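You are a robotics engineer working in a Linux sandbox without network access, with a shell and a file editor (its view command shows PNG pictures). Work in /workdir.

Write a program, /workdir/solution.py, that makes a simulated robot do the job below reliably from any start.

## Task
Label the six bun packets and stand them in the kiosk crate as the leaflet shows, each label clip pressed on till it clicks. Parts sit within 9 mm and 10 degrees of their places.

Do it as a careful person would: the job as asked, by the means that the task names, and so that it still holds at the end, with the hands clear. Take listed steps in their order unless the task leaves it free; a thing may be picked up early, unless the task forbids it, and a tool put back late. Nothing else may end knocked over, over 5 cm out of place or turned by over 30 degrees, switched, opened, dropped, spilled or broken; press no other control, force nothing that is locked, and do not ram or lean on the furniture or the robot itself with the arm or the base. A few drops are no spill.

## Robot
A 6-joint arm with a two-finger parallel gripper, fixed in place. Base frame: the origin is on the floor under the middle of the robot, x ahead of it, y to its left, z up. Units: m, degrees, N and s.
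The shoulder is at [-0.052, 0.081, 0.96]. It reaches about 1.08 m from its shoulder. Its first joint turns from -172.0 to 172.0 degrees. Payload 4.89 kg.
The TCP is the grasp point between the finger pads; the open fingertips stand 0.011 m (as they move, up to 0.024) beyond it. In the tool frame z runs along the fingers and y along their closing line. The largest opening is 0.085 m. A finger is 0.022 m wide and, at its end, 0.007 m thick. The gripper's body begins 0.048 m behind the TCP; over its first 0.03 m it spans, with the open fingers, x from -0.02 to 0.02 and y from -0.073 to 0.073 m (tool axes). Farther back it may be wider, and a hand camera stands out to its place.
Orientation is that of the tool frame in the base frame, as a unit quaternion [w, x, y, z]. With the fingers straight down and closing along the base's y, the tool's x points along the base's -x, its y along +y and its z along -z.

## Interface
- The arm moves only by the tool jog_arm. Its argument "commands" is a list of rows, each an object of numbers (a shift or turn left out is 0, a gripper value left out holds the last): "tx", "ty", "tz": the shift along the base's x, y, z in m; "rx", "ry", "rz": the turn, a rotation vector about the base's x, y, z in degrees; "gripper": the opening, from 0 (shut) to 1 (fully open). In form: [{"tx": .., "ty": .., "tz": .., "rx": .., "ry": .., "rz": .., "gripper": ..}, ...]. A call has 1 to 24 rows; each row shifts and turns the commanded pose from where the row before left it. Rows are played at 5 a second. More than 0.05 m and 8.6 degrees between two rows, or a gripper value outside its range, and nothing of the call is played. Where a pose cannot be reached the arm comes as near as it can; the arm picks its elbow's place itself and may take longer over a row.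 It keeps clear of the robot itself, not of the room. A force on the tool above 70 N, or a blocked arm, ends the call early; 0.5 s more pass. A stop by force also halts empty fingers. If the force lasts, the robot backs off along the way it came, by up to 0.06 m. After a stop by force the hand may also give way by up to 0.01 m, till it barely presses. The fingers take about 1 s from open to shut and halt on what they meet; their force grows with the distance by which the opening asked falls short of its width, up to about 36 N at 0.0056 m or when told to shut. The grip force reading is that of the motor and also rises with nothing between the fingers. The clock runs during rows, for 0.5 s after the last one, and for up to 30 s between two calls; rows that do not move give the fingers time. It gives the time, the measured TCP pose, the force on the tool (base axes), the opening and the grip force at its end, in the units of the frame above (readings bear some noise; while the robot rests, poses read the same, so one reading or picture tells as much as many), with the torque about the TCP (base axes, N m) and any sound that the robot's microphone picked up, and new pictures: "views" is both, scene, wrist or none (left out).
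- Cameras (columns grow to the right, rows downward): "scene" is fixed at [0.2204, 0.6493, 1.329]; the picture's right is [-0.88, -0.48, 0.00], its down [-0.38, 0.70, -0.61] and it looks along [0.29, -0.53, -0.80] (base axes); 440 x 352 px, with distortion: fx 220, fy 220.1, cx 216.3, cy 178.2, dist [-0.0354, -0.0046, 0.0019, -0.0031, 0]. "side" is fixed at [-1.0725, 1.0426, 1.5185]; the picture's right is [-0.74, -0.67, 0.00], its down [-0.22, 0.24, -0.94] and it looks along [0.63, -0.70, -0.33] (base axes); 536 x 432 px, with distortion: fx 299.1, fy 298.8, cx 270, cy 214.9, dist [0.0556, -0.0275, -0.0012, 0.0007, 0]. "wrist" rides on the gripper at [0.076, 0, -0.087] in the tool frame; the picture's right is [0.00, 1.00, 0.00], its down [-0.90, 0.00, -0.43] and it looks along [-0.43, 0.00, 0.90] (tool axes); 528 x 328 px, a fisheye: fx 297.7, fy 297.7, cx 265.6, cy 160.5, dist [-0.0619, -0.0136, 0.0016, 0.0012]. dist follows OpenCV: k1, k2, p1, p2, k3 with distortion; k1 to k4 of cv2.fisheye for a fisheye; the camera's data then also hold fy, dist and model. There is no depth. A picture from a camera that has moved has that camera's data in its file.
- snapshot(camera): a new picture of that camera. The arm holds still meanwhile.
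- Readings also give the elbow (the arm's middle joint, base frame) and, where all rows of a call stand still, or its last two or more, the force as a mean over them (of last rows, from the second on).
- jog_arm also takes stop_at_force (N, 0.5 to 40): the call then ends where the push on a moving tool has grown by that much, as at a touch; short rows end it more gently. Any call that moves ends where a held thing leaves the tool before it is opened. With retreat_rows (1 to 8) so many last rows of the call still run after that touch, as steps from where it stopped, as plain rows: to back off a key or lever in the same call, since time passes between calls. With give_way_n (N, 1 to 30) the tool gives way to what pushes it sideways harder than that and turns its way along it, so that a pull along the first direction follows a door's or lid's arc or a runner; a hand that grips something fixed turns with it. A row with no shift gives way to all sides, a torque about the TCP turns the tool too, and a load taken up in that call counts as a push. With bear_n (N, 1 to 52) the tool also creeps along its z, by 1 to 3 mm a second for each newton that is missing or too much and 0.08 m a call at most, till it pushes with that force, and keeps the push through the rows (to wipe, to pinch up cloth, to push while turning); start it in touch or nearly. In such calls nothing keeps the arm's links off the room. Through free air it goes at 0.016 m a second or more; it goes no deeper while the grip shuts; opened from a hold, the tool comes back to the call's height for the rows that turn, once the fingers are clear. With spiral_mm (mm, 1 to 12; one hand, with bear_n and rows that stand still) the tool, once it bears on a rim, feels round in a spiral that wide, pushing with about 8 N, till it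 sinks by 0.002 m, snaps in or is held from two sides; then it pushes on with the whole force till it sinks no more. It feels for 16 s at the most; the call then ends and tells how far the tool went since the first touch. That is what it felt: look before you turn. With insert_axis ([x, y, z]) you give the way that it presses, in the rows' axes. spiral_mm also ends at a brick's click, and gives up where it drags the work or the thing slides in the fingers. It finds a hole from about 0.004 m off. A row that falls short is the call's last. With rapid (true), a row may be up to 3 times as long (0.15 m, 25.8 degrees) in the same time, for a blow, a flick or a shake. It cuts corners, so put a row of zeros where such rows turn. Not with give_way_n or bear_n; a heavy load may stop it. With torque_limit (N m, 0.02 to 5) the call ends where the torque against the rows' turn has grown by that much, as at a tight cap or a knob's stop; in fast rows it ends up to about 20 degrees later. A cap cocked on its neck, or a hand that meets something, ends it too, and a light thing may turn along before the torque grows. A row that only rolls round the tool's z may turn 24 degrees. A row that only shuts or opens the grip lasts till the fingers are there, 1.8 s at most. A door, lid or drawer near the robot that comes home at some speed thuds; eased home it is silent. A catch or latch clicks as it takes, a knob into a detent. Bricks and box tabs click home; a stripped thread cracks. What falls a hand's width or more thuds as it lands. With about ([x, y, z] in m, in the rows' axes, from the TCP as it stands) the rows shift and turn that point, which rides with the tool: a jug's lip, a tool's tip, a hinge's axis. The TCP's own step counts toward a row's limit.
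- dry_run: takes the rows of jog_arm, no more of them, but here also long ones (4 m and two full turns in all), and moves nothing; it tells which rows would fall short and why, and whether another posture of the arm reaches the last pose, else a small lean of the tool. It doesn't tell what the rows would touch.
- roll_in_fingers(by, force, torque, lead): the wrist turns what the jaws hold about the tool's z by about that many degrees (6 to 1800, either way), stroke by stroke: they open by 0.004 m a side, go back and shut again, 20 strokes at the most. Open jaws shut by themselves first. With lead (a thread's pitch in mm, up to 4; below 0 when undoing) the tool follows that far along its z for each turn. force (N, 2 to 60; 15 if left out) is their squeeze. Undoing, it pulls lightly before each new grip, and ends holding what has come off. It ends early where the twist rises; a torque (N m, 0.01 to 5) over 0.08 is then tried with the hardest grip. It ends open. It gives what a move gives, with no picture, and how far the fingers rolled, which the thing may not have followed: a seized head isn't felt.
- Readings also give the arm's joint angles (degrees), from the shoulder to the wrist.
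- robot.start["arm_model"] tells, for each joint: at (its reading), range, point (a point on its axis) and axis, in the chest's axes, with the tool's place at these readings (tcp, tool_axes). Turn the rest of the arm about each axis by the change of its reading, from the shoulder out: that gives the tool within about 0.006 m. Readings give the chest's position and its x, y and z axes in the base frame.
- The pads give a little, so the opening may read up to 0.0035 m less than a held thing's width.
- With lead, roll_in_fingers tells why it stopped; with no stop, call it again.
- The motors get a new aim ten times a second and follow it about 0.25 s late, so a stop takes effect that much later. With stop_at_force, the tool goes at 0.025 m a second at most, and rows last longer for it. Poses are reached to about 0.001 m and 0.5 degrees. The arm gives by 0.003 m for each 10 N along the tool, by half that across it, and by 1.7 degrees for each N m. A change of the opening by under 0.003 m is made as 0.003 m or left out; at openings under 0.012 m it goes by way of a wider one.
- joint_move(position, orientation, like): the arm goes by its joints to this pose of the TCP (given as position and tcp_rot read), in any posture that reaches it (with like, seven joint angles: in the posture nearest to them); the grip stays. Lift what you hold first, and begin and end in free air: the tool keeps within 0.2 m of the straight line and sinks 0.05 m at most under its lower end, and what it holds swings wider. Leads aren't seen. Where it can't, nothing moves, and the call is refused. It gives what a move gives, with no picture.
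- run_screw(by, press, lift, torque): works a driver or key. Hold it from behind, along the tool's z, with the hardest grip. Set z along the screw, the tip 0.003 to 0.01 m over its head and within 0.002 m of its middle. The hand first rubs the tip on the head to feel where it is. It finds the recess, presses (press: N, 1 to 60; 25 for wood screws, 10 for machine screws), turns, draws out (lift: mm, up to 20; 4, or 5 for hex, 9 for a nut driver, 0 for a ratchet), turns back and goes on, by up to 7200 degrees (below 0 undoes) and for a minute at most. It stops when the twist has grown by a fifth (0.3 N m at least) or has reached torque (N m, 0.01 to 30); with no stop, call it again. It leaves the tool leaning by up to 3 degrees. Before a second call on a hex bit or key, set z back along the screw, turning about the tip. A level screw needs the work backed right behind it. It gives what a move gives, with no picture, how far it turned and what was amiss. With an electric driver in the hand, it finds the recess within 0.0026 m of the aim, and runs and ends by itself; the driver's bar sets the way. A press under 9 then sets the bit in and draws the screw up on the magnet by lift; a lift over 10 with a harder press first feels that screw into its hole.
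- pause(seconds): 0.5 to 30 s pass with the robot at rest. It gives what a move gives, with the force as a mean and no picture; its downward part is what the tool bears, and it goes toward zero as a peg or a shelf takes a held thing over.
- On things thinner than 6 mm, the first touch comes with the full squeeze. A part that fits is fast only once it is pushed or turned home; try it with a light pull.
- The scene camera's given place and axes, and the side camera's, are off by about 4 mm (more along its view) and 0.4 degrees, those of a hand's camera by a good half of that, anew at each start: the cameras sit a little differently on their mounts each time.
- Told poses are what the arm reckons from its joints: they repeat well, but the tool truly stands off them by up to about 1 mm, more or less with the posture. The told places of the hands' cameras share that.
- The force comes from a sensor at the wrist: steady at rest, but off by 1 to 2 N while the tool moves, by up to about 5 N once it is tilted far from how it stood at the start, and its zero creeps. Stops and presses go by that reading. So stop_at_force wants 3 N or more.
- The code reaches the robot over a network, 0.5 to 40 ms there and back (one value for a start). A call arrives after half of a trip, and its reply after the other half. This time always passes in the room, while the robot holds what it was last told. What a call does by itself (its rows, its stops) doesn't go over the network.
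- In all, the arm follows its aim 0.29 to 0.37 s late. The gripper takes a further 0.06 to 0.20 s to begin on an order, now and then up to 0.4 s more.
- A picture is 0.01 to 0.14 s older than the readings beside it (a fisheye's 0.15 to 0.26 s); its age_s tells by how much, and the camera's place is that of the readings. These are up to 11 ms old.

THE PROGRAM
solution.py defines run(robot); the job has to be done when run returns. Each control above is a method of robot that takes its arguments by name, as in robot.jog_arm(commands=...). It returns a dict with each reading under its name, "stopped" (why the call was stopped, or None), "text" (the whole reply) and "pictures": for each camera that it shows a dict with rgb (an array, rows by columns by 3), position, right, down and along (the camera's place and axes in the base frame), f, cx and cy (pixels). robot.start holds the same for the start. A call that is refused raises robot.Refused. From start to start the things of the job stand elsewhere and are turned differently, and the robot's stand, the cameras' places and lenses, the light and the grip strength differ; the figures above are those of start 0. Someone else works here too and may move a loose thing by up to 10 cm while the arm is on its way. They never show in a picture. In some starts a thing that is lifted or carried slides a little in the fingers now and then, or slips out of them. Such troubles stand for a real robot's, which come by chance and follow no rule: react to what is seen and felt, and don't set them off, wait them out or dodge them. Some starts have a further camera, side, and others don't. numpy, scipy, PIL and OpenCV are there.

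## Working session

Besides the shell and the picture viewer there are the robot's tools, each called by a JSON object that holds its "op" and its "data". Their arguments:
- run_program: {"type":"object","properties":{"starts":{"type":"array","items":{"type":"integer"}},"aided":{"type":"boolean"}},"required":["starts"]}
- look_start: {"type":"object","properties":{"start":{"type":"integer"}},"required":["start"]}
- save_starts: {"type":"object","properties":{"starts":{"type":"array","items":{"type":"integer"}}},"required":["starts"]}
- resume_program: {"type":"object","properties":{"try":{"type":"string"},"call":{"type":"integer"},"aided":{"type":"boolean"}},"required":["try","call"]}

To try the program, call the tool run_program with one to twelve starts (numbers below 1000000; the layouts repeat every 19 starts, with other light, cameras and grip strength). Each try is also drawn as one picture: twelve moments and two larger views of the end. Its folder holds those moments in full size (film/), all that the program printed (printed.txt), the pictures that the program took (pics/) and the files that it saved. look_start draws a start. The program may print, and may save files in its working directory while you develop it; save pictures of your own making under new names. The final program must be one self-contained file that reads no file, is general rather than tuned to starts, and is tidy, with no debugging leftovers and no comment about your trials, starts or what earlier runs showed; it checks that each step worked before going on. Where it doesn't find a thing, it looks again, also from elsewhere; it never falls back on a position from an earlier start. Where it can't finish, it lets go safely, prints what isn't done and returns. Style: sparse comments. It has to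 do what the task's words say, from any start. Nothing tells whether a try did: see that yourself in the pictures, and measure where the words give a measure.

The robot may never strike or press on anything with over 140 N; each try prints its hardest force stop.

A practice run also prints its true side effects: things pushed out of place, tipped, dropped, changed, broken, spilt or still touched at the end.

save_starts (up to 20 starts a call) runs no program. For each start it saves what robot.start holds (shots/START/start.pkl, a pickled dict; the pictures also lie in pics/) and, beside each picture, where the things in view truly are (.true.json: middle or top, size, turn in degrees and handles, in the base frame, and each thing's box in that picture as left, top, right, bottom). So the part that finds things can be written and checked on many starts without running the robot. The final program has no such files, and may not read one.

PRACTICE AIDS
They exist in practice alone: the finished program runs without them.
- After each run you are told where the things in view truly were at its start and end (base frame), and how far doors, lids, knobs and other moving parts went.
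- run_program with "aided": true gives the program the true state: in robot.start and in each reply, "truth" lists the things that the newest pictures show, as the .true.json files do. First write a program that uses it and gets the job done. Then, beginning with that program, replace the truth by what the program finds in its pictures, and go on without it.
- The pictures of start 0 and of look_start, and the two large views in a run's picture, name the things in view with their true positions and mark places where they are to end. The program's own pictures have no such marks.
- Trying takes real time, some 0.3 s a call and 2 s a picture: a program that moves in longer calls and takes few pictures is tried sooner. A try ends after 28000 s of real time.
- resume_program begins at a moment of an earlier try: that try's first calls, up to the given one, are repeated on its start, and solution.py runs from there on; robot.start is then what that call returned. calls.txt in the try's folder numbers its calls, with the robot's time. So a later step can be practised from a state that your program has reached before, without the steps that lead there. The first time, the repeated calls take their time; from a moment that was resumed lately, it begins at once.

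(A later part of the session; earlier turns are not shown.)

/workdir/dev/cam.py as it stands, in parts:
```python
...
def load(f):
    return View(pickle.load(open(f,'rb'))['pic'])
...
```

View /workdir/v/a.png

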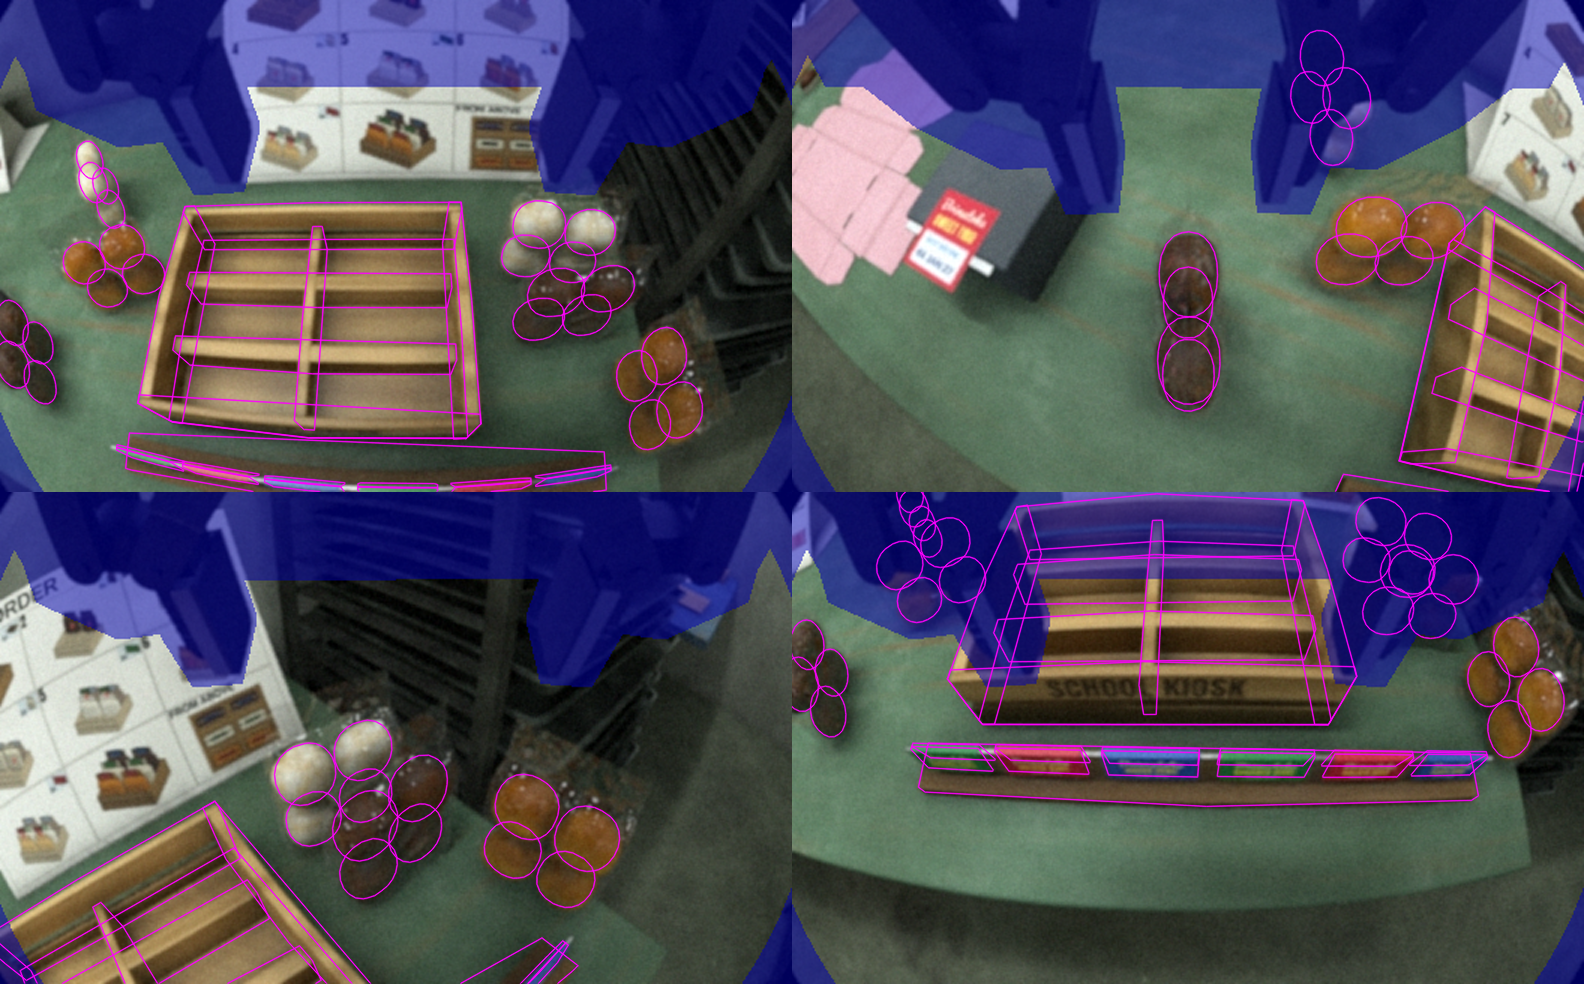

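```bash
cd /workdir && ls . dev src runs && cat src/a_head.py
```

```text
.:
dev
pics
runs
shots
solution.py
src
start0
v

dev:
L.py
_all.py
base.py
cam.py
collect.py
kin.py
label.py
labels.pkl
mont.py
t1.py
t2.py
t3.py
t4.py
t5.py
t6.py
t7.py
xy.pkl

runs:
002_start5
003_start5
004_start14
005_start14
006_start14
007_start14
008_start14
009_start0
009_start1
009_start2
009_start3
009_start4
009_start5
009_start6
009_start7
009_start8
009_start9

src:
a_head.py
b_vision.py
"""Stands six bun packets in the kiosk crate and presses a label clip onto each.

Frames: a packet's origin is the middle of its foot, a clip's the middle of its top, the
crate's the middle of its underside. x runs along the thing, z up; the crate's y points back.
"""
import itertools

import cv2
import numpy as np
from scipy import ndimage
from scipy.optimize import least_squares
from scipy.spatial.transform import Rotation

X, Y, Z = np.eye(3)

# The leaflet's steps in their order: buns, clip colour, the row's y in the crate.
ORDER = (('cocoa', 'blue', 0.072), ('sugared', 'green', 0.0), ('golden', 'red', -0.072))
COLUMNS = (0.069, -0.069)
BUN_KINDS = tuple(step[0] for step in ORDER)
CLIP_KINDS = tuple(step[1] for step in ORDER)

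TABLE_GUESS = 0.74
CRATE_RIM, CRATE_FLOOR = 0.072, 0.008
PACKET_TOP = 0.158
CLIP_ON_RAIL = 0.052
FULL_OPENING = 0.085
LENS = np.array([0.076, 0.0, -0.087])


class Trouble(Exception):
    """A step did not work out."""


# ---------------------------------------------------------------- geometry

def unit(v):
    v = np.asarray(v, float)
    return v / (np.linalg.norm(v, axis=-1, keepdims=True) + 1e-12)


def turn(axis, degrees):
    return Rotation.from_rotvec(np.radians(degrees) * unit(axis)).as_matrix()


def bearing(v):
    return np.degrees(np.arctan2(v[1], v[0]))


def direction(degrees):
    return turn(Z, degrees)[:, 0]


def wrap(degrees, period=360):
    return (degrees + period / 2) % period - period / 2


class Pose:
    def __init__(self, p=(0, 0, 0), R=np.eye(3)):
        self.p, self.R = np.array(p, float), np.array(R, float)

    def __matmul__(self, other):
        return Pose(self(other.p), self.R @ other.R)

    def __call__(self, points):
        return np.asarray(points, float) @ self.R.T + self.p

    def local(self, points):
        return (np.asarray(points, float) - self.p) @ self.R

    def inv(self):
        return Pose(-self.p @ self.R, self.R.T)

    def shifted(self, offset):
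        return Pose(self.p + offset, self.R)

    def nudged(self, step):
        """Shifted by step[:3] and turned by the rotation vector step[3:], in its own axes."""
        return self @ Pose(step[:3], Rotation.from_rotvec(step[3:]).as_matrix())

    def turn_to(self, other):
        return Rotation.from_matrix(other.R @ self.R.T).as_rotvec()

    def toward(self, other, share):
        rest = Rotation.from_rotvec(share * self.turn_to(other)).as_matrix()
        return Pose(self.p + share * (other.p - self.p), rest @ self.R)

    @property
    def yaw(self):
        return bearing(self.R[:, 0])

    @property
    def tilt(self):
        return np.degrees(np.arccos(np.clip(self.R[2, 2], -1, 1)))


def upright(p, yaw):
    return Pose(p, turn(Z, yaw))


def hand_axes(heading, pitch=0.0, roll=0.0):
    """Fingers down, camera looking toward the heading; pitch swings the fingertips that way."""
    return turn(Z, heading) @ turn(Y, -pitch) @ turn(X, roll) @ np.diag([-1.0, 1.0, -1.0])


def box(xs, ys, zs):
    return np.array(list(itertools.product(xs, ys, zs)), float)


def bun(centre):
    k = np.arange(160) + 0.5
    height = 1 - 2 * k / len(k)
    ring, angle = np.sqrt(1 - height ** 2), k * np.pi * (3 - np.sqrt(5))
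    ball = np.stack([ring * np.cos(angle), ring * np.sin(angle), height], 1)
    return centre + np.sign(ball) * np.abs(ball) ** BUN_ROUNDNESS * BUN_RADII


def clip_leg(side):
    return np.array([(x, side * y, z) for x in (-0.031, 0.031)
                     for y, z in ((0.0, 0.0), (0.0027, 0.0), (0.0038, -0.03), (0.005, -0.03))])


BUN_RADII, BUN_ROUNDNESS = np.array([0.0255, 0.018, 0.027]), 0.9
BUN_CENTRES = box((-0.027, 0.027), (0,), (0.029, 0.084))
PACKET_LOOK = [bun(c) for c in BUN_CENTRES]
PACKET_BULK = [box((-0.057, 0.057), (-0.021, 0.021), (0, 0.112)),
               box((-0.054, 0.054), (-0.011, 0.011), (0.112, 0.125)),
               box((-0.052, 0.052), (-0.002, 0.002), (0.125, PACKET_TOP))]
CLIP_SHAPE = [clip_leg(-1), clip_leg(1)]
CRATE_SHAPE = (
    [box((s * 0.133, s * 0.145), (-0.108, 0.108), (0, CRATE_RIM)) for s in (-1, 1)]
    + [box((-0.145, 0.145), (s * 0.1, s * 0.108), (0, CRATE_RIM)) for s in (-1, 1)]
    + [box((-0.133, 0.133), (s * 0.0285, s * 0.0435), (0, 0.043)) for s in (-1, 1)]
    + [box((-0.005, 0.005), (-0.1, 0.1), (0, 0.043)),
       box((-0.145, 0.145), (-0.108, 0.108), (0, CRATE_FLOOR))])
RAIL_SHAPE = [box((-0.235, 0.235), (-0.02, 0.02), (0, 0.012))]


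class Thing:
    """A kind (its colour class), a pose, and convex parts: those that show and those that touch."""

    def __init__(self, kind, pose, look=None, bulk=None):
        self.kind, self.pose = kind, pose
        self.look = look or (PACKET_LOOK if kind in BUN_KINDS else CLIP_SHAPE)
        self.bulk = bulk or (PACKET_BULK if kind in BUN_KINDS else self.look)

    def at(self, pose):
        return Thing(self.kind, pose, self.look, self.bulk)

    @property
    def middle(self):
        return self.pose(np.vstack(self.look).mean(0))


def fingertip(opening):
    return np.sqrt(0.0571 ** 2 - (opening / 2 - 0.0049) ** 2) - 0.032


def finger_shape(opening):
    half, tip = opening / 2, fingertip(opening)
    parts = [box((-0.02, 0.02), (-0.073, 0.073), (-0.08, -0.048))]
    for s in (-1, 1):
        parts.append(box((-0.011, 0.011), (s * half, s * (half + 0.013)), (tip - 0.04, tip)))
        parts.append(np.vstack([
            box((-0.016, 0.016), (s * (half + 0.002), s * (half + 0.022)), (tip - 0.03,)),
            box((-0.02, 0.02), (s * (half + 0.002), s * (half + 0.034)), (tip - 0.052,)),
            box((-0.02, 0.02), (s * 0.008, s * 0.07), (-0.06,))]))
    return parts
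```

```bash
cd /workdir && cat src/b_vision.py && cat dev/L.py dev/t7.py dev/kin.py dev/base.py
```

```text
# ---------------------------------------------------------------- pictures

# log(R/G), log(B/G) and log brightness relative to the table top: mean, spread, correlations.
COLOURS = (
    ('table', (0.00, 0.00, -0.01), (0.045, 0.025, 0.20), (0.16, -0.12, 0.02)),
    ('grey', (0.14, 0.12, -0.97), (0.036, 0.057, 0.56), (0.17, 0.29, 0.49)),
    ('grey', (0.13, 0.04, -0.34), (0.028, 0.032, 0.28), (0.39, 0.16, 0.36)),
    ('paper', (0.20, 0.17, 0.70), (0.020, 0.028, 0.22), (-0.17, -0.23, 0.20)),
    ('paper', (0.39, 0.25, 0.63), (0.077, 0.024, 0.11), (0.18, -0.27, 0.10)),
    ('wood', (0.41, -0.21, 0.00), (0.055, 0.094, 0.39), (-0.81, -0.60, 0.68)),
    ('cocoa', (0.40, -0.01, -0.57), (0.086, 0.073, 0.24), (-0.36, -0.01, 0.43)),
    ('sugared', (0.25, 0.04, 0.41), (0.030, 0.049, 0.31), (-0.48, -0.11, 0.60)),
    ('golden', (0.57, -0.47, -0.28), (0.074, 0.182, 0.22), (-0.57, 0.22, 0.10)),
    ('red', (1.06, 0.23, -0.19), (0.235, 0.149, 0.30), (0.79, -0.32, 0.16)),
    ('green', (-0.43, -0.28, -0.24), (0.155, 0.102, 0.33), (0.73, 0.50, 0.85)),
    ('blue', (-0.14, 0.64, -0.05), (0.110, 0.105, 0.31), (-0.86, 0.44, -0.19)),
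)


def colour_features(rgb):
    logs = np.log(cv2.GaussianBlur(rgb.astype(np.float32), (0, 0), 0.8) + 10)
    red, green, blue = np.moveaxis(logs, -1, 0)
    return np.stack([red - green, blue - green, logs.mean(-1)], -1)


def table_colour(features):
    a, b, light = np.moveaxis(features, -1, 0)
    greenish = (a < -0.09) & (a > -0.42) & (b < -0.08) & (b > -0.45) & (light > 4.15)
    return np.median(features[greenish], 0) if greenish.mean() > 0.03 else None


def classify(features):
    odds = {}
    for name, mean, spread, (ab, al, bl) in COLOURS:
        cov = np.outer(spread, spread) * np.array([[1, ab, al], [ab, 1, bl], [al, bl, 1]])
        root = np.linalg.cholesky(np.linalg.inv(cov)).astype(np.float32)
        distance = (((features - np.float32(mean)) @ root) ** 2).sum(-1)
        odds[name] = odds.get(name, 0) + np.prod(np.diag(root)) * (1 + distance / 6) ** -4.5
    total = sum(odds.values())
    return {name: (value / total).astype(np.float32) for name, value in odds.items()}


def outline(points, eye, rays):
    """Angle by which each ray passes outside the convex hull of the points (negative inside)."""
    sights = unit(points - eye)
    axis = unit(sights.mean(0))
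    plane = np.linalg.svd(axis[None])[2][1:]
    flat = sights @ plane.T / np.maximum(sights @ axis, 0.02)[:, None]
    ring = sights[cv2.convexHull(flat.astype(np.float32), returnPoints=False)[:, 0]]
    normals = np.cross(ring, np.roll(ring, -1, 0))
    normals = unit(normals[np.linalg.norm(normals, axis=1) > 2e-4])
    return (rays @ (normals * -np.sign(normals @ axis)[:, None]).T).max(-1)


def silhouette(thing, eye, rays):
    return np.min([outline(thing.pose(part), eye, rays) for part in thing.look], 0)


def entry(pose, part, eye, rays):
    """Distance along each ray to the part's bounding box."""
    start, along = pose.local(eye), rays @ pose.R + 1e-12
    return np.minimum((part.min(0) - start) / along, (part.max(0) - start) / along).max(-1)


class Lens:
    """The hand camera's fisheye, and what is learnt about its mounting and colour cast."""

    def __init__(self, picture):
        self.f = np.array([picture['f'], picture.get('fy', picture['f'])])
        self.c = np.array([picture['cx'], picture['cy']])
        self.k = np.append(np.asarray(picture['dist'], float)[3::-1], 1.0)
        self.size = np.array(picture['rgb'].shape[1::-1])
        flat = (np.dstack(np.meshgrid(*map(np.arange, self.size))) - self.c) / self.f
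        angle = radius = np.linalg.norm(flat, axis=-1, keepdims=True) + 1e-9
        for _ in range(12):
            angle = radius / np.polyval(self.k, angle ** 2)
        self.rays = np.dstack([flat / radius * np.sin(angle), np.cos(angle)])
        self.lit = radius[..., 0] < 0.95
        self.mount = Pose()
        self.cast = np.float32([-0.22, -0.23, 4.7])

    def project(self, points):
        radius = np.hypot(points[..., 0], points[..., 1]) + 1e-12
        angle = np.minimum(np.arctan2(radius, points[..., 2]), 1.5)
        scale = angle * np.polyval(self.k, angle ** 2) / radius
        return points[..., :2] * scale[..., None] * self.f + self.c


class View:
    def __init__(self, picture, lens, hand, opening):
        u, _, vt = np.linalg.svd(np.array([picture[k] for k in ('right', 'down', 'along')]).T)
        self.told, self.lens, self.hand = Pose(picture['position'], u @ vt), lens, hand
        self.rgb = np.asarray(picture['rgb'])
        features = colour_features(self.rgb)
        cast = table_colour(features)
        if cast is not None:
            lens.cast = cast
        self.chance = classify(features - lens.cast)
        self.clear = lens.lit.copy()
        corners = [self.project(hand(dense(part))) for part in finger_shape(opening)]
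        fingers = np.zeros(self.clear.shape, np.uint8)
        for pixels in corners:
            cv2.fillConvexPoly(fingers, cv2.convexHull(pixels.round().astype(np.int32)), 1)
        self.clear &= cv2.dilate(fingers, np.ones((7, 7), np.uint8)) == 0

    @property
    def camera(self):
        return self.told @ self.lens.mount

    def project(self, points):
        return self.lens.project(self.camera.local(points))

    def sample(self, image, points):
        pixels = self.project(points)
        return ndimage.map_coordinates(image.astype(np.float32), [pixels[..., 1], pixels[..., 0]], order=1)

    def hidden(self, things, rays, depths, kind=None):
        """Rays that meet one of the things before their depth, or any thing of the given kind."""
        eye = self.camera.p
        out = np.zeros(len(rays), bool)
        for thing in things:
            for part in thing.look:
                points = thing.pose(part)
                axis = unit(points.mean(0) - eye)
                near = np.flatnonzero(rays @ axis > (unit(points - eye) @ axis).min() - 0.01)
                if len(near):
                    covers = outline(points, eye, rays[near]) < 2.5 / self.lens.f[0]
                    before = entry(thing.pose, part, eye, rays[near]) < depths[near]
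                    out[near] |= covers & (before | (thing.kind == kind))
        return out


def dense(part):
    return np.vstack([part, ((part[:, None] + part[None]) / 2).reshape(-1, 3)])


# ---------------------------------------------------------------- fitting things to pictures

class Patch:
    """The pixels of one view in and around a thing that nothing else hides."""

    def __init__(self, view, thing, others, margin, stride):
        camera, self.f = view.camera, view.lens.f[0]
        pixels = view.project(thing.pose(np.vstack(thing.look)))
        low = np.clip(pixels.min(0) - margin - 3, 0, view.lens.size).astype(int)
        high = np.clip(pixels.max(0) + margin + 3, 0, view.lens.size).astype(int)
        window = np.s_[low[1]:high[1]:stride, low[0]:high[0]:stride]
        clear = view.clear[window]
        seen = cv2.morphologyEx(view.chance[thing.kind], cv2.MORPH_CLOSE, np.ones((3, 3), np.uint8))
        self.eye, self.stride = camera.p, stride
        self.rays, self.seen = view.lens.rays[window][clear] @ camera.R.T, seen[window][clear]
        if len(self.seen):
            self.keep(self.distance(thing) < margin)
        centres = np.array([thing.pose(part.mean(0)) for part in thing.look]) - self.eye
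        depths = np.linalg.norm(centres, axis=1)[np.argmax(self.rays @ unit(centres).T, 1)]
        self.keep(~view.hidden(others, self.rays, depths, thing.kind))

    def keep(self, chosen):
        self.rays, self.seen = self.rays[chosen], self.seen[chosen]

    def distance(self, thing):
        return silhouette(thing, self.eye, self.rays) * self.f


def patches(thing, views, others, margin, stride):
    found = (Patch(view, thing, others, margin, stride) for view in views)
    return [patch for patch in found if len(patch.seen) * stride ** 2 > 150]


# How far each of x, y, z (m) and the turns about them (rad) may move in a fit; 0 holds it.
STANDING = (0.02, 0.02, 0, 0, 0, 0.5)
LEANING = (0.02, 0.02, 0.004, 0.1, 0.05, 0.3)
IN_FINGERS = (0.02, 0, 0.02, 0, 0.3, 0)
ANY_WAY = (0.03, 0.03, 0.03, 0.6, 0.6, 0.6)


def fit(thing, views, others, freedom, blurs=(4.0, 2.0, 1.0)):
    """Moves the thing till its silhouette covers the pixels of its colour in all views."""
    basis = np.diag(freedom)[np.flatnonzero(freedom)]
    state = np.zeros(len(basis) + 1)

    def posed(values):
        return thing.at(thing.pose.nudged(values[:-1] @ basis))

    for blur in blurs:
        parts = patches(posed(state), views, others, 3 + 4 * blur, 1 + int(blur / 1.5))
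        for part in parts:
            part.keep(part.distance(posed(state)) > -3 - 4 * blur)
        parts = [part for part in parts if len(part.seen)]
        if not parts:
            break
        seen = np.concatenate([part.seen for part in parts])

        def distances(values):
            return np.concatenate([part.distance(posed(values)) for part in parts]) - values[-1]

        for _ in range(6):
            distance = distances(state)
            slopes = np.array([distances(state + 0.01 * e) - distance for e in np.eye(len(state))]) / 0.01
            model = 1 / (1 + np.exp(np.clip(1.5 * distance / blur, -30, 30)))
            jacobian = slopes * (-1.5 / blur * model * (1 - model))
            stiffness = np.diag([2.0] * len(basis) + [10.0])
            step = np.linalg.solve(jacobian @ jacobian.T + stiffness, jacobian @ (seen - model) - stiffness @ state)
            state = state + step
            if np.abs(step[:-1]).max() < 0.004:
                break
    return posed(state)


def agreement(thing, views, others):
    """How well the silhouette matches its colour (0 to 1), and how many pixels of it show."""
    inner, outer = [np.zeros(0)], [np.zeros(0)]
    for patch in patches(thing, views, others, 7, 1):
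        distance = patch.distance(thing)
        inner.append(patch.seen[distance < -1.5])
        outer.append(patch.seen[distance > 2.5])
    inner, outer = np.concatenate(inner), np.concatenate(outer)
    if len(inner) < 40:
        return 0.0, 0
    return max(0.0, inner.mean() - outer.sum() / (len(outer) + 20)), len(inner)


def evidence(views, kind, points, others=()):
    """Mean chance that the views show the colour at the points."""
    flat = points.reshape(-1, 3)
    total, weight = np.zeros(len(flat)), np.full(len(flat), 0.3)
    for view in views:
        sights = flat - view.camera.p
        shows = view.sample(view.clear, flat)
        shows[view.hidden(others, unit(sights), np.linalg.norm(sights, axis=1) - 0.015, kind)] = 0
        total += shows * view.sample(cv2.GaussianBlur(view.chance[kind], (0, 0), 2), flat)
        weight += shows
    return (total / weight).reshape(points.shape[:-1])


def peaks(score, size, count):
    tops = np.argwhere((score == ndimage.maximum_filter(score, size)) & (score > 0))
    return [tuple(t) for t in sorted(tops, key=lambda t: -score[tuple(t)])[:count]]


def level_grid(frame, xs, ys, z, step):
    x, y = np.meshgrid(np.arange(*xs, step), np.arange(*ys, step), indexing='ij')
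    return frame(np.stack([x, y, np.full_like(x, z)], -1))


# ---------------------------------------------------------------- the crate

# Bright top faces of the rim and dividers: the axis they run along, offset, width, half length, height.
CRATE_STRIPS = (
    [(1, s * 0.139, 0.012, 0.092, CRATE_RIM) for s in (-1, 1)]
    + [(0, s * 0.104, 0.008, 0.13, CRATE_RIM) for s in (-1, 1)]
    + [(0, s * 0.036, 0.015, 0.12, 0.043) for s in (-1, 1)]
    + [(1, 0.0, 0.01, 0.09, 0.043)])


def spot_crate(views):
    """The crate's rough pose: a wooden box of its size with table around it."""
    grid = level_grid(Pose(), (-0.8, 1.3), (-1.2, 1.3), TABLE_GUESS + 0.05, 0.01)
    wood = ndimage.uniform_filter(evidence(views, 'wood', grid), 19)
    around = ndimage.uniform_filter(evidence(views, 'table', grid), 55)
    best = peaks(wood * np.minimum(around, 0.15), 30, 1)
    if not best or wood[best[0]] < 0.5:
        return None
    centre = grid[best[0]] - 0.05 * Z
    solid = [box((-0.145, 0.145), (-0.108, 0.108), (0, CRATE_RIM))]
    tries = [fit(Thing('wood', upright(centre, yaw), solid), views, [], (0.05, 0.05, 0, 0, 0, 0.5), (8, 5, 3))
             for yaw in (0, 45, 90, 135)]
    scores = [agreement(crate, views, [])[0] for crate in tries]
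    if max(scores) < 0.55:
        return None
    pose = tries[int(np.argmax(scores))].pose
    return upright(pose.p, pose.yaw + (180 if pose.R[:, 1] @ pose.p < 0 else 0))


def strip_middles(view, pose, others, reach):
    """Points on the crate's strips, their sideways direction, and the pixels where their middles show."""
    light = np.log(cv2.GaussianBlur(view.rgb[..., 0].astype(np.float32), (0, 0), 0.7) + 10)
    step, found = 0.00025, []
    for along, offset, width, half, height in CRATE_STRIPS:
        side = np.eye(3)[1 - along]
        line = np.linspace(-half, half, 18)[:, None] * np.eye(3)[along] + offset * side + height * Z
        shifts = np.arange(-reach - width / 2, reach + width / 2 + step / 2, step)
        across = pose(line[:, None] + shifts[:, None] * side)
        slope = ndimage.gaussian_filter1d(view.sample(light, across), 2, axis=1, order=1) / step
        gap = int(round(width / step))
        rise, fall = np.maximum(slope[:, :-gap], 0), np.maximum(-slope[:, gap:], 0)
        score = np.sqrt((rise + 4) * (fall + 4))
        best = score.argmax(1)
        sights = pose(line) - view.camera.p
        depths = np.linalg.norm(sights, axis=1) - 0.012
        good = (view.sample(view.clear, across).min(1) > 0.99) & (score.max(1) > 22)
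        good &= ~view.hidden([*others, Thing('wood', pose, CRATE_SHAPE[:4])], unit(sights), depths)
        middles = line + (shifts[best] + width / 2)[:, None] * side
        found.append((line[good], np.tile(side, (good.sum(), 1)), view.project(pose(middles[good]))))
    return [np.vstack(column) for column in zip(*found)]


def fit_crate(pose, views, others=(), calibrate=False):
    """Refines the crate's pose; with views from several sides also the camera's mounting."""
    lens = views[0].lens
    spread = np.array([0.05, 0.05, 0.02, 0.2] + [0.0015] * 3 + [0.003] * 3)
    if not calibrate:
        spread = np.array([0.05, 0.05, 1e-5, 0.2])
    misses = np.zeros(0)
    for reach in (0.012, 0.007, 0.004, 0.003):
        marks = [strip_middles(view, pose, others, reach) for view in views]
        across = []
        for view, (points, sides, _) in zip(views, marks):
            along = unit(view.project(pose(points + 0.001 * np.cross(Z, sides))) - view.project(pose(points)))
            across.append(along[:, ::-1] * (1, -1))

        def unpack(values):
            v = values * spread
            return pose.nudged([*v[:3], 0, 0, v[3]]), Pose().nudged(v[4:]) if calibrate else lens.mount

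        def residuals(values):
            crate, mount = unpack(values)
            errors = [((lens.project((view.told @ mount).local(crate(points))) - pixels) * normal).sum(1)
                      for view, (points, _, pixels), normal in zip(views, marks, across)]
            return np.concatenate(errors + [values])

        result = least_squares(residuals, np.zeros(len(spread)), loss='cauchy', f_scale=100 * reach + 0.2)
        pose, lens.mount = unpack(result.x)
        misses = np.abs(result.fun[:-len(spread)])
    return pose, int((misses < 1.0).sum()), len(misses)


import glob,pickle,time
src=''.join(open(f).read() for f in sorted(glob.glob('/workdir/src/*.py')))
open('/workdir/dev/_all.py','w').write(src)
from _all import *
import _all as S
from cam import save
np.set_printoptions(precision=4,suppress=True,linewidth=160)
def loadset(dd):
    T=pickle.load(open(dd+'/truth.pkl','rb')); V={}; lens=None
    for f in sorted(glob.glob(dd+'/??.pkl')):
        D=pickle.load(open(f,'rb')); lens=lens or Lens(D['pic']); n=f[-6:-4]
        V[n]=(D,)
    op=0.085
    for n in sorted(V,key=lambda n:('fcsrp'.index(n[0]),n)):
        D=V[n][0]
        if n[0]=='p': op=0.0425 if D['R'][2,2]<-0.99 else 0.085
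        V[n]=View(D['pic'],lens,Pose(D['p'],D['R']),op)
    return T,V,lens
def things(T):
    out=[]
    for t in T:
        n=t['name']; c=np.array(t['centre'])
        if 'bun packet' in n: out.append(Thing(n.split()[0],upright([*c[:2],0.74],t['yaw'])))
        elif 'clip' in n: out.append(Thing(n.split()[0],upright(c+0.015*Z,t['yaw'])))
        elif 'crate' in n: out.append(Thing('wood',upright([*c[:2],0.74],t['yaw']),CRATE_SHAPE))
        elif 'rail' in n: out.append(Thing('cocoa',upright([*c[:2],0.74],t['yaw']),RAIL_SHAPE,RAIL_SHAPE))
    return out
def draw(v,ths,sc=1,col=(255,0,255),mask=True):
    im=v.rgb.copy()
    if mask: im[~v.clear]=im[~v.clear]//2+np.uint8([0,0,90])
    im=cv2.resize(im,None,fx=sc,fy=sc,interpolation=cv2.INTER_CUBIC)
    for t in ths:
        for part in t.look:
            P=t.pose(part if len(part)>20 else dense(part))
            if v.camera.local(P)[:,2].min()<0.01: continue
            px=(v.project(P)+0.5)*sc-0.5
            cv2.polylines(im,[cv2.convexHull((px*16).astype(np.int32))],True,col,1,cv2.LINE_AA,4)
    return im[::-1,::-1].copy()
from L import *
for i in range(10):
    T,V,lens=loadset(f'/workdir/runs/009_start{i}'); th=things(T); cr=[t for t in th if t.kind=='wood'][0].pose
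    t0=time.time(); p=spot_crate([V['f0'],V['f1']]); t1=time.time()
    if p is None: print(i,None); continue
    e=lambda p:(np.round(cr.local(p.p)*1000,1),round(p.yaw-cr.yaw,2))
    q=fit_crate(p,[V['c0']]); 
    r=fit_crate(q[0],[V[n] for n in ('c0','c1','c2','s0','s1','r0')],calibrate=True)
    print(i,*e(p),'|',*e(q[0]),q[1:],'|',*e(r[0]),r[1:],np.round(lens.mount.p*1000,1),np.round(Rotation.from_matrix(lens.mount.R).as_rotvec(degrees=True),2),round(t1-t0,1),round(time.time()-t1,1))
save([draw(V[n],th,1.5) for n in ('c0','p4','p1','r0')])
import numpy as np, pickle, json
from scipy.spatial.transform import Rotation as Rot
B=np.array([0.06,0,0.96]); A2,A3,D4,D5,D6=0.425,0.392,0.127,0.1,0.242
def ik(p,R,flip=1):
    w=p-D6*R[:,2]-B
    r=np.hypot(w[0],w[1])
    if r<D4+1e-3: return None
    q1=np.arctan2(w[1],w[0])-np.arcsin(D4/r)
    f=np.array([np.cos(q1),np.sin(q1),0]); l=np.array([-np.sin(q1),np.cos(q1),0])
    d=np.cross(R[:,2],l); s=np.linalg.norm(d); d=flip*d/s
    e=w-D4*l-D5*d
    x,z=e@f,e[2]; L=np.hypot(x,z)
    c=(L*L-A2*A2-A3*A3)/(2*A2*A3)
    q4=np.arccos(np.clip(c,-1,1))
    q2=np.arctan2(x,z)-np.arctan2(A3*np.sin(q4),A2+A3*np.cos(q4))
    q5=q2+q4+np.pi/2-np.arctan2(d@f,d[2])
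    q6=np.arctan2(flip*s,R[:,2]@l)
    return np.degrees([q1,q2,q4,q5,q6]),A2+A3-L
def layouts():
    out=[]
    for i in range(19):
        d={}
        for c in ['scene','wrist','side']:
            for t in json.load(open(f'/workdir/shots/{i}/pics/000_{c}.true.json'))['things']:
                d[(t['name'],tuple(t['centre']))]=t
        out.append(list(d.values()))
    return out
import numpy as np, cv2, pickle
from scipy.spatial.transform import Rotation as Rot

def quat_mat(q):
    return Rot.from_quat([q[1], q[2], q[3], q[0]]).as_matrix()

def tool_rot(heading, pitch=0.0, roll=0.0):
    down = np.diag([-1.0, 1.0, -1.0])
    return Rot.from_euler('ZYX', [heading, -pitch, roll], degrees=True).as_matrix() @ down

CAM = np.array([0.076, 0, -0.087])
class Arm:
    def __init__(s, robot):
        s.r = robot; s.last = robot.start; s.n = 0
        s.p = np.array(robot.start['position']); s.R = quat_mat(robot.start['tcp_rot']); s.g = robot.start['grip_width']/0.085
        s.g=min(s.g,1.0)
    def rows(s, p, R, step=0.045, turn=8.0, g=None, n=None):
        d = np.array(p) - s.p
        rv = Rot.from_matrix(R @ s.R.T).as_rotvec(degrees=True)
        n = n or max(1, int(np.ceil(max(np.linalg.norm(d)/step, np.linalg.norm(rv)/turn))))
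        row = dict(tx=d[0]/n, ty=d[1]/n, tz=d[2]/n, rx=rv[0]/n, ry=rv[1]/n, rz=rv[2]/n)
        row = {k: float(v) for k, v in row.items()}
        if g is not None: row['gripper'] = g
        return [dict(row) for _ in range(n)]
    def go(s, p, R=None, step=0.045, g=None, n=None, hold=0, **kw):
        R = s.R if R is None else R
        rows = s.rows(p, R, step, g=g, n=n) + [dict(tx=0.0)]*hold
        for i in range(0, len(rows), 24):
            s.last = s.r.jog_arm(commands=rows[i:i+24], **kw)
            if s.last['stopped']: break
        s.p = np.array(s.last['position']); s.R = quat_mat(s.last['tcp_rot'])
        return s.last
    def snap(s, name=None, cam='wrist'):
        r = s.r.snapshot(camera=cam)
        pic = r['pictures'][cam]
        if name:
            pickle.dump(dict(pic=pic, p=s.p, R=s.R, truth=r.get('truth')), open(name+'.pkl', 'wb'))
        return pic
```

View /workdir/start0/pics/000_scene.png

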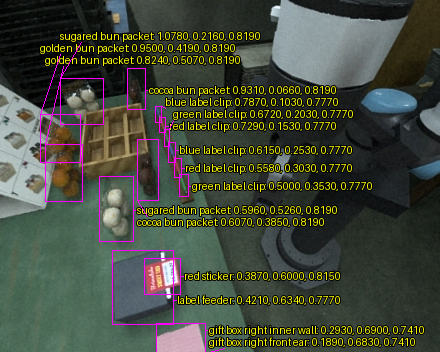

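```bash
cd /workdir && cat dev/collect.py && cat dev/cam.py | head -60 && python3 -c "
import json
for t in json.load(open('shots/0/pics/000_scene.true.json'))['things']: print(t)
"
```

```text
import numpy as np, cv2, pickle
from scipy.spatial.transform import Rotation as Rot

def quat_mat(q):
    return Rot.from_quat([q[1], q[2], q[3], q[0]]).as_matrix()

def tool_rot(heading, pitch=0.0, roll=0.0):
    down = np.diag([-1.0, 1.0, -1.0])
    return Rot.from_euler('ZYX', [heading, -pitch, roll], degrees=True).as_matrix() @ down

CAM = np.array([0.076, 0, -0.087])
class Arm:
    def __init__(s, robot):
        s.r = robot; s.last = robot.start; s.n = 0
        s.p = np.array(robot.start['position']); s.R = quat_mat(robot.start['tcp_rot']); s.g = robot.start['grip_width']/0.085
        s.g=min(s.g,1.0)
    def rows(s, p, R, step=0.045, turn=8.0, g=None, n=None):
        d = np.array(p) - s.p
        rv = Rot.from_matrix(R @ s.R.T).as_rotvec(degrees=True)
        n = n or max(1, int(np.ceil(max(np.linalg.norm(d)/step, np.linalg.norm(rv)/turn))))
        row = dict(tx=d[0]/n, ty=d[1]/n, tz=d[2]/n, rx=rv[0]/n, ry=rv[1]/n, rz=rv[2]/n)
        row = {k: float(v) for k, v in row.items()}
        if g is not None: row['gripper'] = g
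        return [dict(row) for _ in range(n)]
    def go(s, p, R=None, step=0.045, g=None, n=None, hold=0, **kw):
        R = s.R if R is None else R
        rows = s.rows(p, R, step, g=g, n=n) + [dict(tx=0.0)]*hold
        for i in range(0, len(rows), 24):
            s.last = s.r.jog_arm(commands=rows[i:i+24], **kw)
            if s.last['stopped']: break
        s.p = np.array(s.last['position']); s.R = quat_mat(s.last['tcp_rot'])
        return s.last
    def snap(s, name=None, cam='wrist'):
        r = s.r.snapshot(camera=cam)
        pic = r['pictures'][cam]
        if name:
            pickle.dump(dict(pic=pic, p=s.p, R=s.R, truth=r.get('truth')), open(name+'.pkl', 'wb'))
        return pic

def run(robot):
    a = Arm(robot)
    T = {}
    def note(tr):
        for t in tr or []: T[(t['name'], tuple(t['centre']))] = t
    note(robot.start['truth'])
    def view(camp, heading, pitch, name, g=None):
        R = tool_rot(heading, pitch)
        r = a.go(np.array(camp) - R @ CAM, R, hold=2, g=g)
        a.snap(name); note(pickle.load(open(name+'.pkl','rb'))['truth'])
    d = lambda az: np.array([np.cos(np.radians(az)), np.sin(np.radians(az)), 0]); z = np.array([0,0,1.])
    view(0.42*d(15)+1.22*z, 15, 22, 'f0')
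    view(0.42*d(55)+1.22*z, 55, 22, 'f1')
    cl = [t for t in T.values() if 'clip' in t['name']]
    cr = [t for t in T.values() if 'crate' in t['name']]
    yaw = round(cl[0]['yaw']/45)*45; u, v = d(yaw), d(yaw+90)
    C = np.array(cr[0]['centre']) if cr else np.mean([t['centre'] for t in cl], 0) + 0.035*u + 0.185*v
    C[2] = 0; h = yaw+90
    P = lambda x, y, hh: C + x*u + y*v + hh*z
    view(P(0,-0.2,1.15), h, 8, 'c0')
    view(P(-0.15,-0.08,1.12), h-70, 5, 'c1')
    view(P(0.08,-0.14,1.12), h+40, 5, 'c2')
    view(P(-0.28,-0.2,1.15), h, 15, 's0')
    view(P(0.12,-0.2,1.15), h-15, 20, 's1')
    view(P(-0.05,-0.3,1.05), h, 0, 'r0')
    ps = sorted([t for t in T.values() if 'bun packet' in t['name']], key=lambda t: np.arctan2(t['centre'][1], t['centre'][0]))
    for i, t in enumerate(ps):
        c = np.array(t['centre']); c[2] = 0
        az = np.degrees(np.arctan2(c[1], c[0]-0.06)); D = np.hypot(c[1], c[0]-0.06)
        if D < 0.88:
            hh = az + (t['yaw']-az+90) % 180-90
            view(c-0.076*d(hh)+1.08*z, hh, 0, f'p{i}', g=0.5)
        else:
            view(c-0.22*d(az)+1.07*z, az, 25, f'p{i}', g=1.0)
    pickle.dump(list(T.values()), open('truth.pkl','wb'))
import numpy as np, cv2, pickle
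class View:
    def __init__(s, pic):
        s.rgb = np.ascontiguousarray(pic['rgb']); s.pos = np.array(pic['position'], float)
        u, _, vt = np.linalg.svd(np.array([pic['right'], pic['down'], pic['along']], float))
        s.R = u @ vt
        s.f = np.array([pic['f'], pic.get('fy', pic['f'])]); s.c = np.array([pic['cx'], pic['cy']])
        s.k = np.array(pic.get('dist', [0]*5), float); s.fish = pic.get('model') == 'fisheye'
    def project(s, P):
        q = (np.asarray(P, float) - s.pos) @ s.R.T
        if s.fish:
            r = np.hypot(q[..., 0], q[..., 1]) + 1e-12
            t = np.minimum(np.arctan2(r, q[..., 2]), 1.6); t2 = t*t
            d = t*(1+t2*(s.k[0]+t2*(s.k[1]+t2*(s.k[2]+t2*s.k[3]))))
            return q[..., :2]*(d/r)[..., None]*s.f + s.c
        x, y = q[..., 0]/q[..., 2], q[..., 1]/q[..., 2]; r2 = x*x+y*y
        g = 1+r2*(s.k[0]+r2*(s.k[1]+r2*s.k[4]))
        return np.stack([x*g+2*s.k[2]*x*y+s.k[3]*(r2+2*x*x), y*g+s.k[2]*(r2+2*y*y)+2*s.k[3]*x*y], -1)*s.f+s.c
    def rays(s, px):
        n = (np.asarray(px, float)-s.c)/s.f
        d = np.linalg.norm(n, axis=-1)+1e-12; t = d.copy()
        for _ in range(8):
            t2 = t*t; t = d/(1+t2*(s.k[0]+t2*(s.k[1]+t2*(s.k[2]+t2*s.k[3]))))
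        return np.concatenate([n*(np.sin(t)/d)[..., None], np.cos(t)[..., None]], -1) @ s.R
    def plane(s, o, a, b, na, nb, res):
        A, Bb = np.meshgrid((np.arange(na)-na/2+.5)*res, (np.arange(nb)-nb/2+.5)*res)
        px = s.project(np.array(o)+A[..., None]*a+Bb[..., None]*b).astype(np.float32)
        return cv2.remap(s.rgb, px[..., 0], px[..., 1], cv2.INTER_CUBIC)
def load(f):
    return View(pickle.load(open(f,'rb'))['pic'])
def grid(im,res,step=0.01):
    im=im.copy(); h,w=im.shape[:2]; ov=im.copy()
    for k in range(-60,61):
        x=int(round(w/2+k*step/res-.5)); y=int(round(h/2+k*step/res-.5))
        c=(255,0,0) if k%5==0 else (0,255,255)
        cv2.line(ov,(x,0),(x,h),c,1); cv2.line(ov,(0,y),(w,y),c,1)
    return cv2.addWeighted(im,0.75,ov,0.25,0)
def save(ims,name='/workdir/v/a.png',cols=2):
    H=max(i.shape[0] for i in ims); W=max(i.shape[1] for i in ims)
    ims=[np.pad(i,((0,H-i.shape[0]),(0,W-i.shape[1]),(0,0))) for i in ims]
    while len(ims)%cols: ims.append(np.zeros_like(ims[0]))
    cv2.imwrite(name,np.vstack([np.hstack(ims[i:i+cols]) for i in range(0,len(ims),cols)])[:,:,::-1])
{'name': 'golden bun packet', 'centre': [0.824, 0.507, 0.819], 'size': [0.114, 0.042, 0.158], 'yaw': 133.0, 'tilt': 0, 'foot_top_z': [0.74, 0.898], 'box': [45, 144, 82, 201]}
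{'name': 'golden bun packet', 'centre': [0.95, 0.419, 0.819], 'size': [0.114, 0.042, 0.158], 'yaw': -61.0, 'tilt': 0, 'foot_top_z': [0.74, 0.898], 'box': [40, 114, 80, 162]}
{'name': 'sugared bun packet', 'centre': [1.078, 0.216, 0.819], 'size': [0.114, 0.042, 0.158], 'yaw': -99.0, 'tilt': 0, 'foot_top_z': [0.74, 0.898], 'box': [60, 78, 103, 124]}
{'name': 'sugared bun packet', 'centre': [0.596, 0.526, 0.819], 'size': [0.114, 0.042, 0.158], 'yaw': -54.0, 'tilt': 0, 'foot_top_z': [0.74, 0.898], 'box': [99, 176, 133, 241]}
{'name': 'cocoa bun packet', 'centre': [0.607, 0.385, 0.819], 'size': [0.114, 0.042, 0.158], 'yaw': 129.0, 'tilt': 0, 'foot_top_z': [0.74, 0.898], 'box': [137, 139, 158, 200]}
{'name': 'cocoa bun packet', 'centre': [0.931, 0.066, 0.819], 'size': [0.114, 0.042, 0.158], 'yaw': -51.0, 'tilt': 0, 'foot_top_z': [0.74, 0.898], 'box': [127, 68, 145, 109]}
{'name': 'red label clip', 'centre': [0.729, 0.153, 0.777], 'size': [0.062, 0.01, 0.03], 'yaw': -41.0, 'tilt': 0, 'foot_top_z': [0.762, 0.792], 'box': [159, 117, 165, 132]}
{'name': 'red label clip', 'centre': [0.558, 0.303, 0.777], 'size': [0.062, 0.01, 0.03], 'yaw': -41.0, 'tilt': 0, 'foot_top_z': [0.762, 0.792], 'box': [174, 158, 181, 177]}
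{'name': 'green label clip', 'centre': [0.5, 0.353, 0.777], 'size': [0.062, 0.01, 0.03], 'yaw': -41.0, 'tilt': 0, 'foot_top_z': [0.762, 0.792], 'box': [179, 174, 188, 196]}
{'name': 'green label clip', 'centre': [0.672, 0.203, 0.777], 'size': [0.062, 0.01, 0.03], 'yaw': -41.0, 'tilt': 0, 'foot_top_z': [0.762, 0.792], 'box': [164, 129, 169, 146]}
{'name': 'blue label clip', 'centre': [0.615, 0.253, 0.777], 'size': [0.062, 0.01, 0.03], 'yaw': -41.0, 'tilt': 0, 'foot_top_z': [0.762, 0.792], 'box': [168, 142, 175, 162]}
{'name': 'blue label clip', 'centre': [0.787, 0.103, 0.777], 'size': [0.062, 0.01, 0.03], 'yaw': -41.0, 'tilt': 0, 'foot_top_z': [0.762, 0.792], 'box': [155, 106, 161, 122]}
{'name': 'red sticker', 'centre': [0.387, 0.6, 0.815], 'size': [0.06, 0.07, 0.0], 'yaw': -45.0, 'tilt': 0, 'foot_top_z': [0.815, 0.816], 'box': [144, 258, 180, 294]}
{'name': 'label feeder', 'centre': [0.421, 0.634, 0.777], 'size': [0.12, 0.118, 0.075], 'yaw': -45.0, 'tilt': 0, 'foot_top_z': [0.74, 0.815], 'box': [112, 250, 173, 324]}
{'name': 'gift box right front ear', 'centre': [0.189, 0.683, 0.741], 'handles': [[0.204, 0.673, 0.741]], 'moves': 'turns', 'axis': [-0.71, -0.71, 0.0], 'pivot': [0.172, 0.697, 0.741], 'now': -0.0, 'shut_open': [90.0, 0.0], 'box': [209, 352, 240, 376]}
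{'name': 'gift box right inner wall', 'centre': [0.293, 0.69, 0.741], 'handles': [[0.307, 0.676, 0.741]], 'moves': 'turns', 'axis': [-0.71, -0.71, 0.0], 'pivot': [0.273, 0.71, 0.741], 'now': 0.0, 'shut_open': [90.0, 0.0], 'box': [156, 323, 205, 367]}
```

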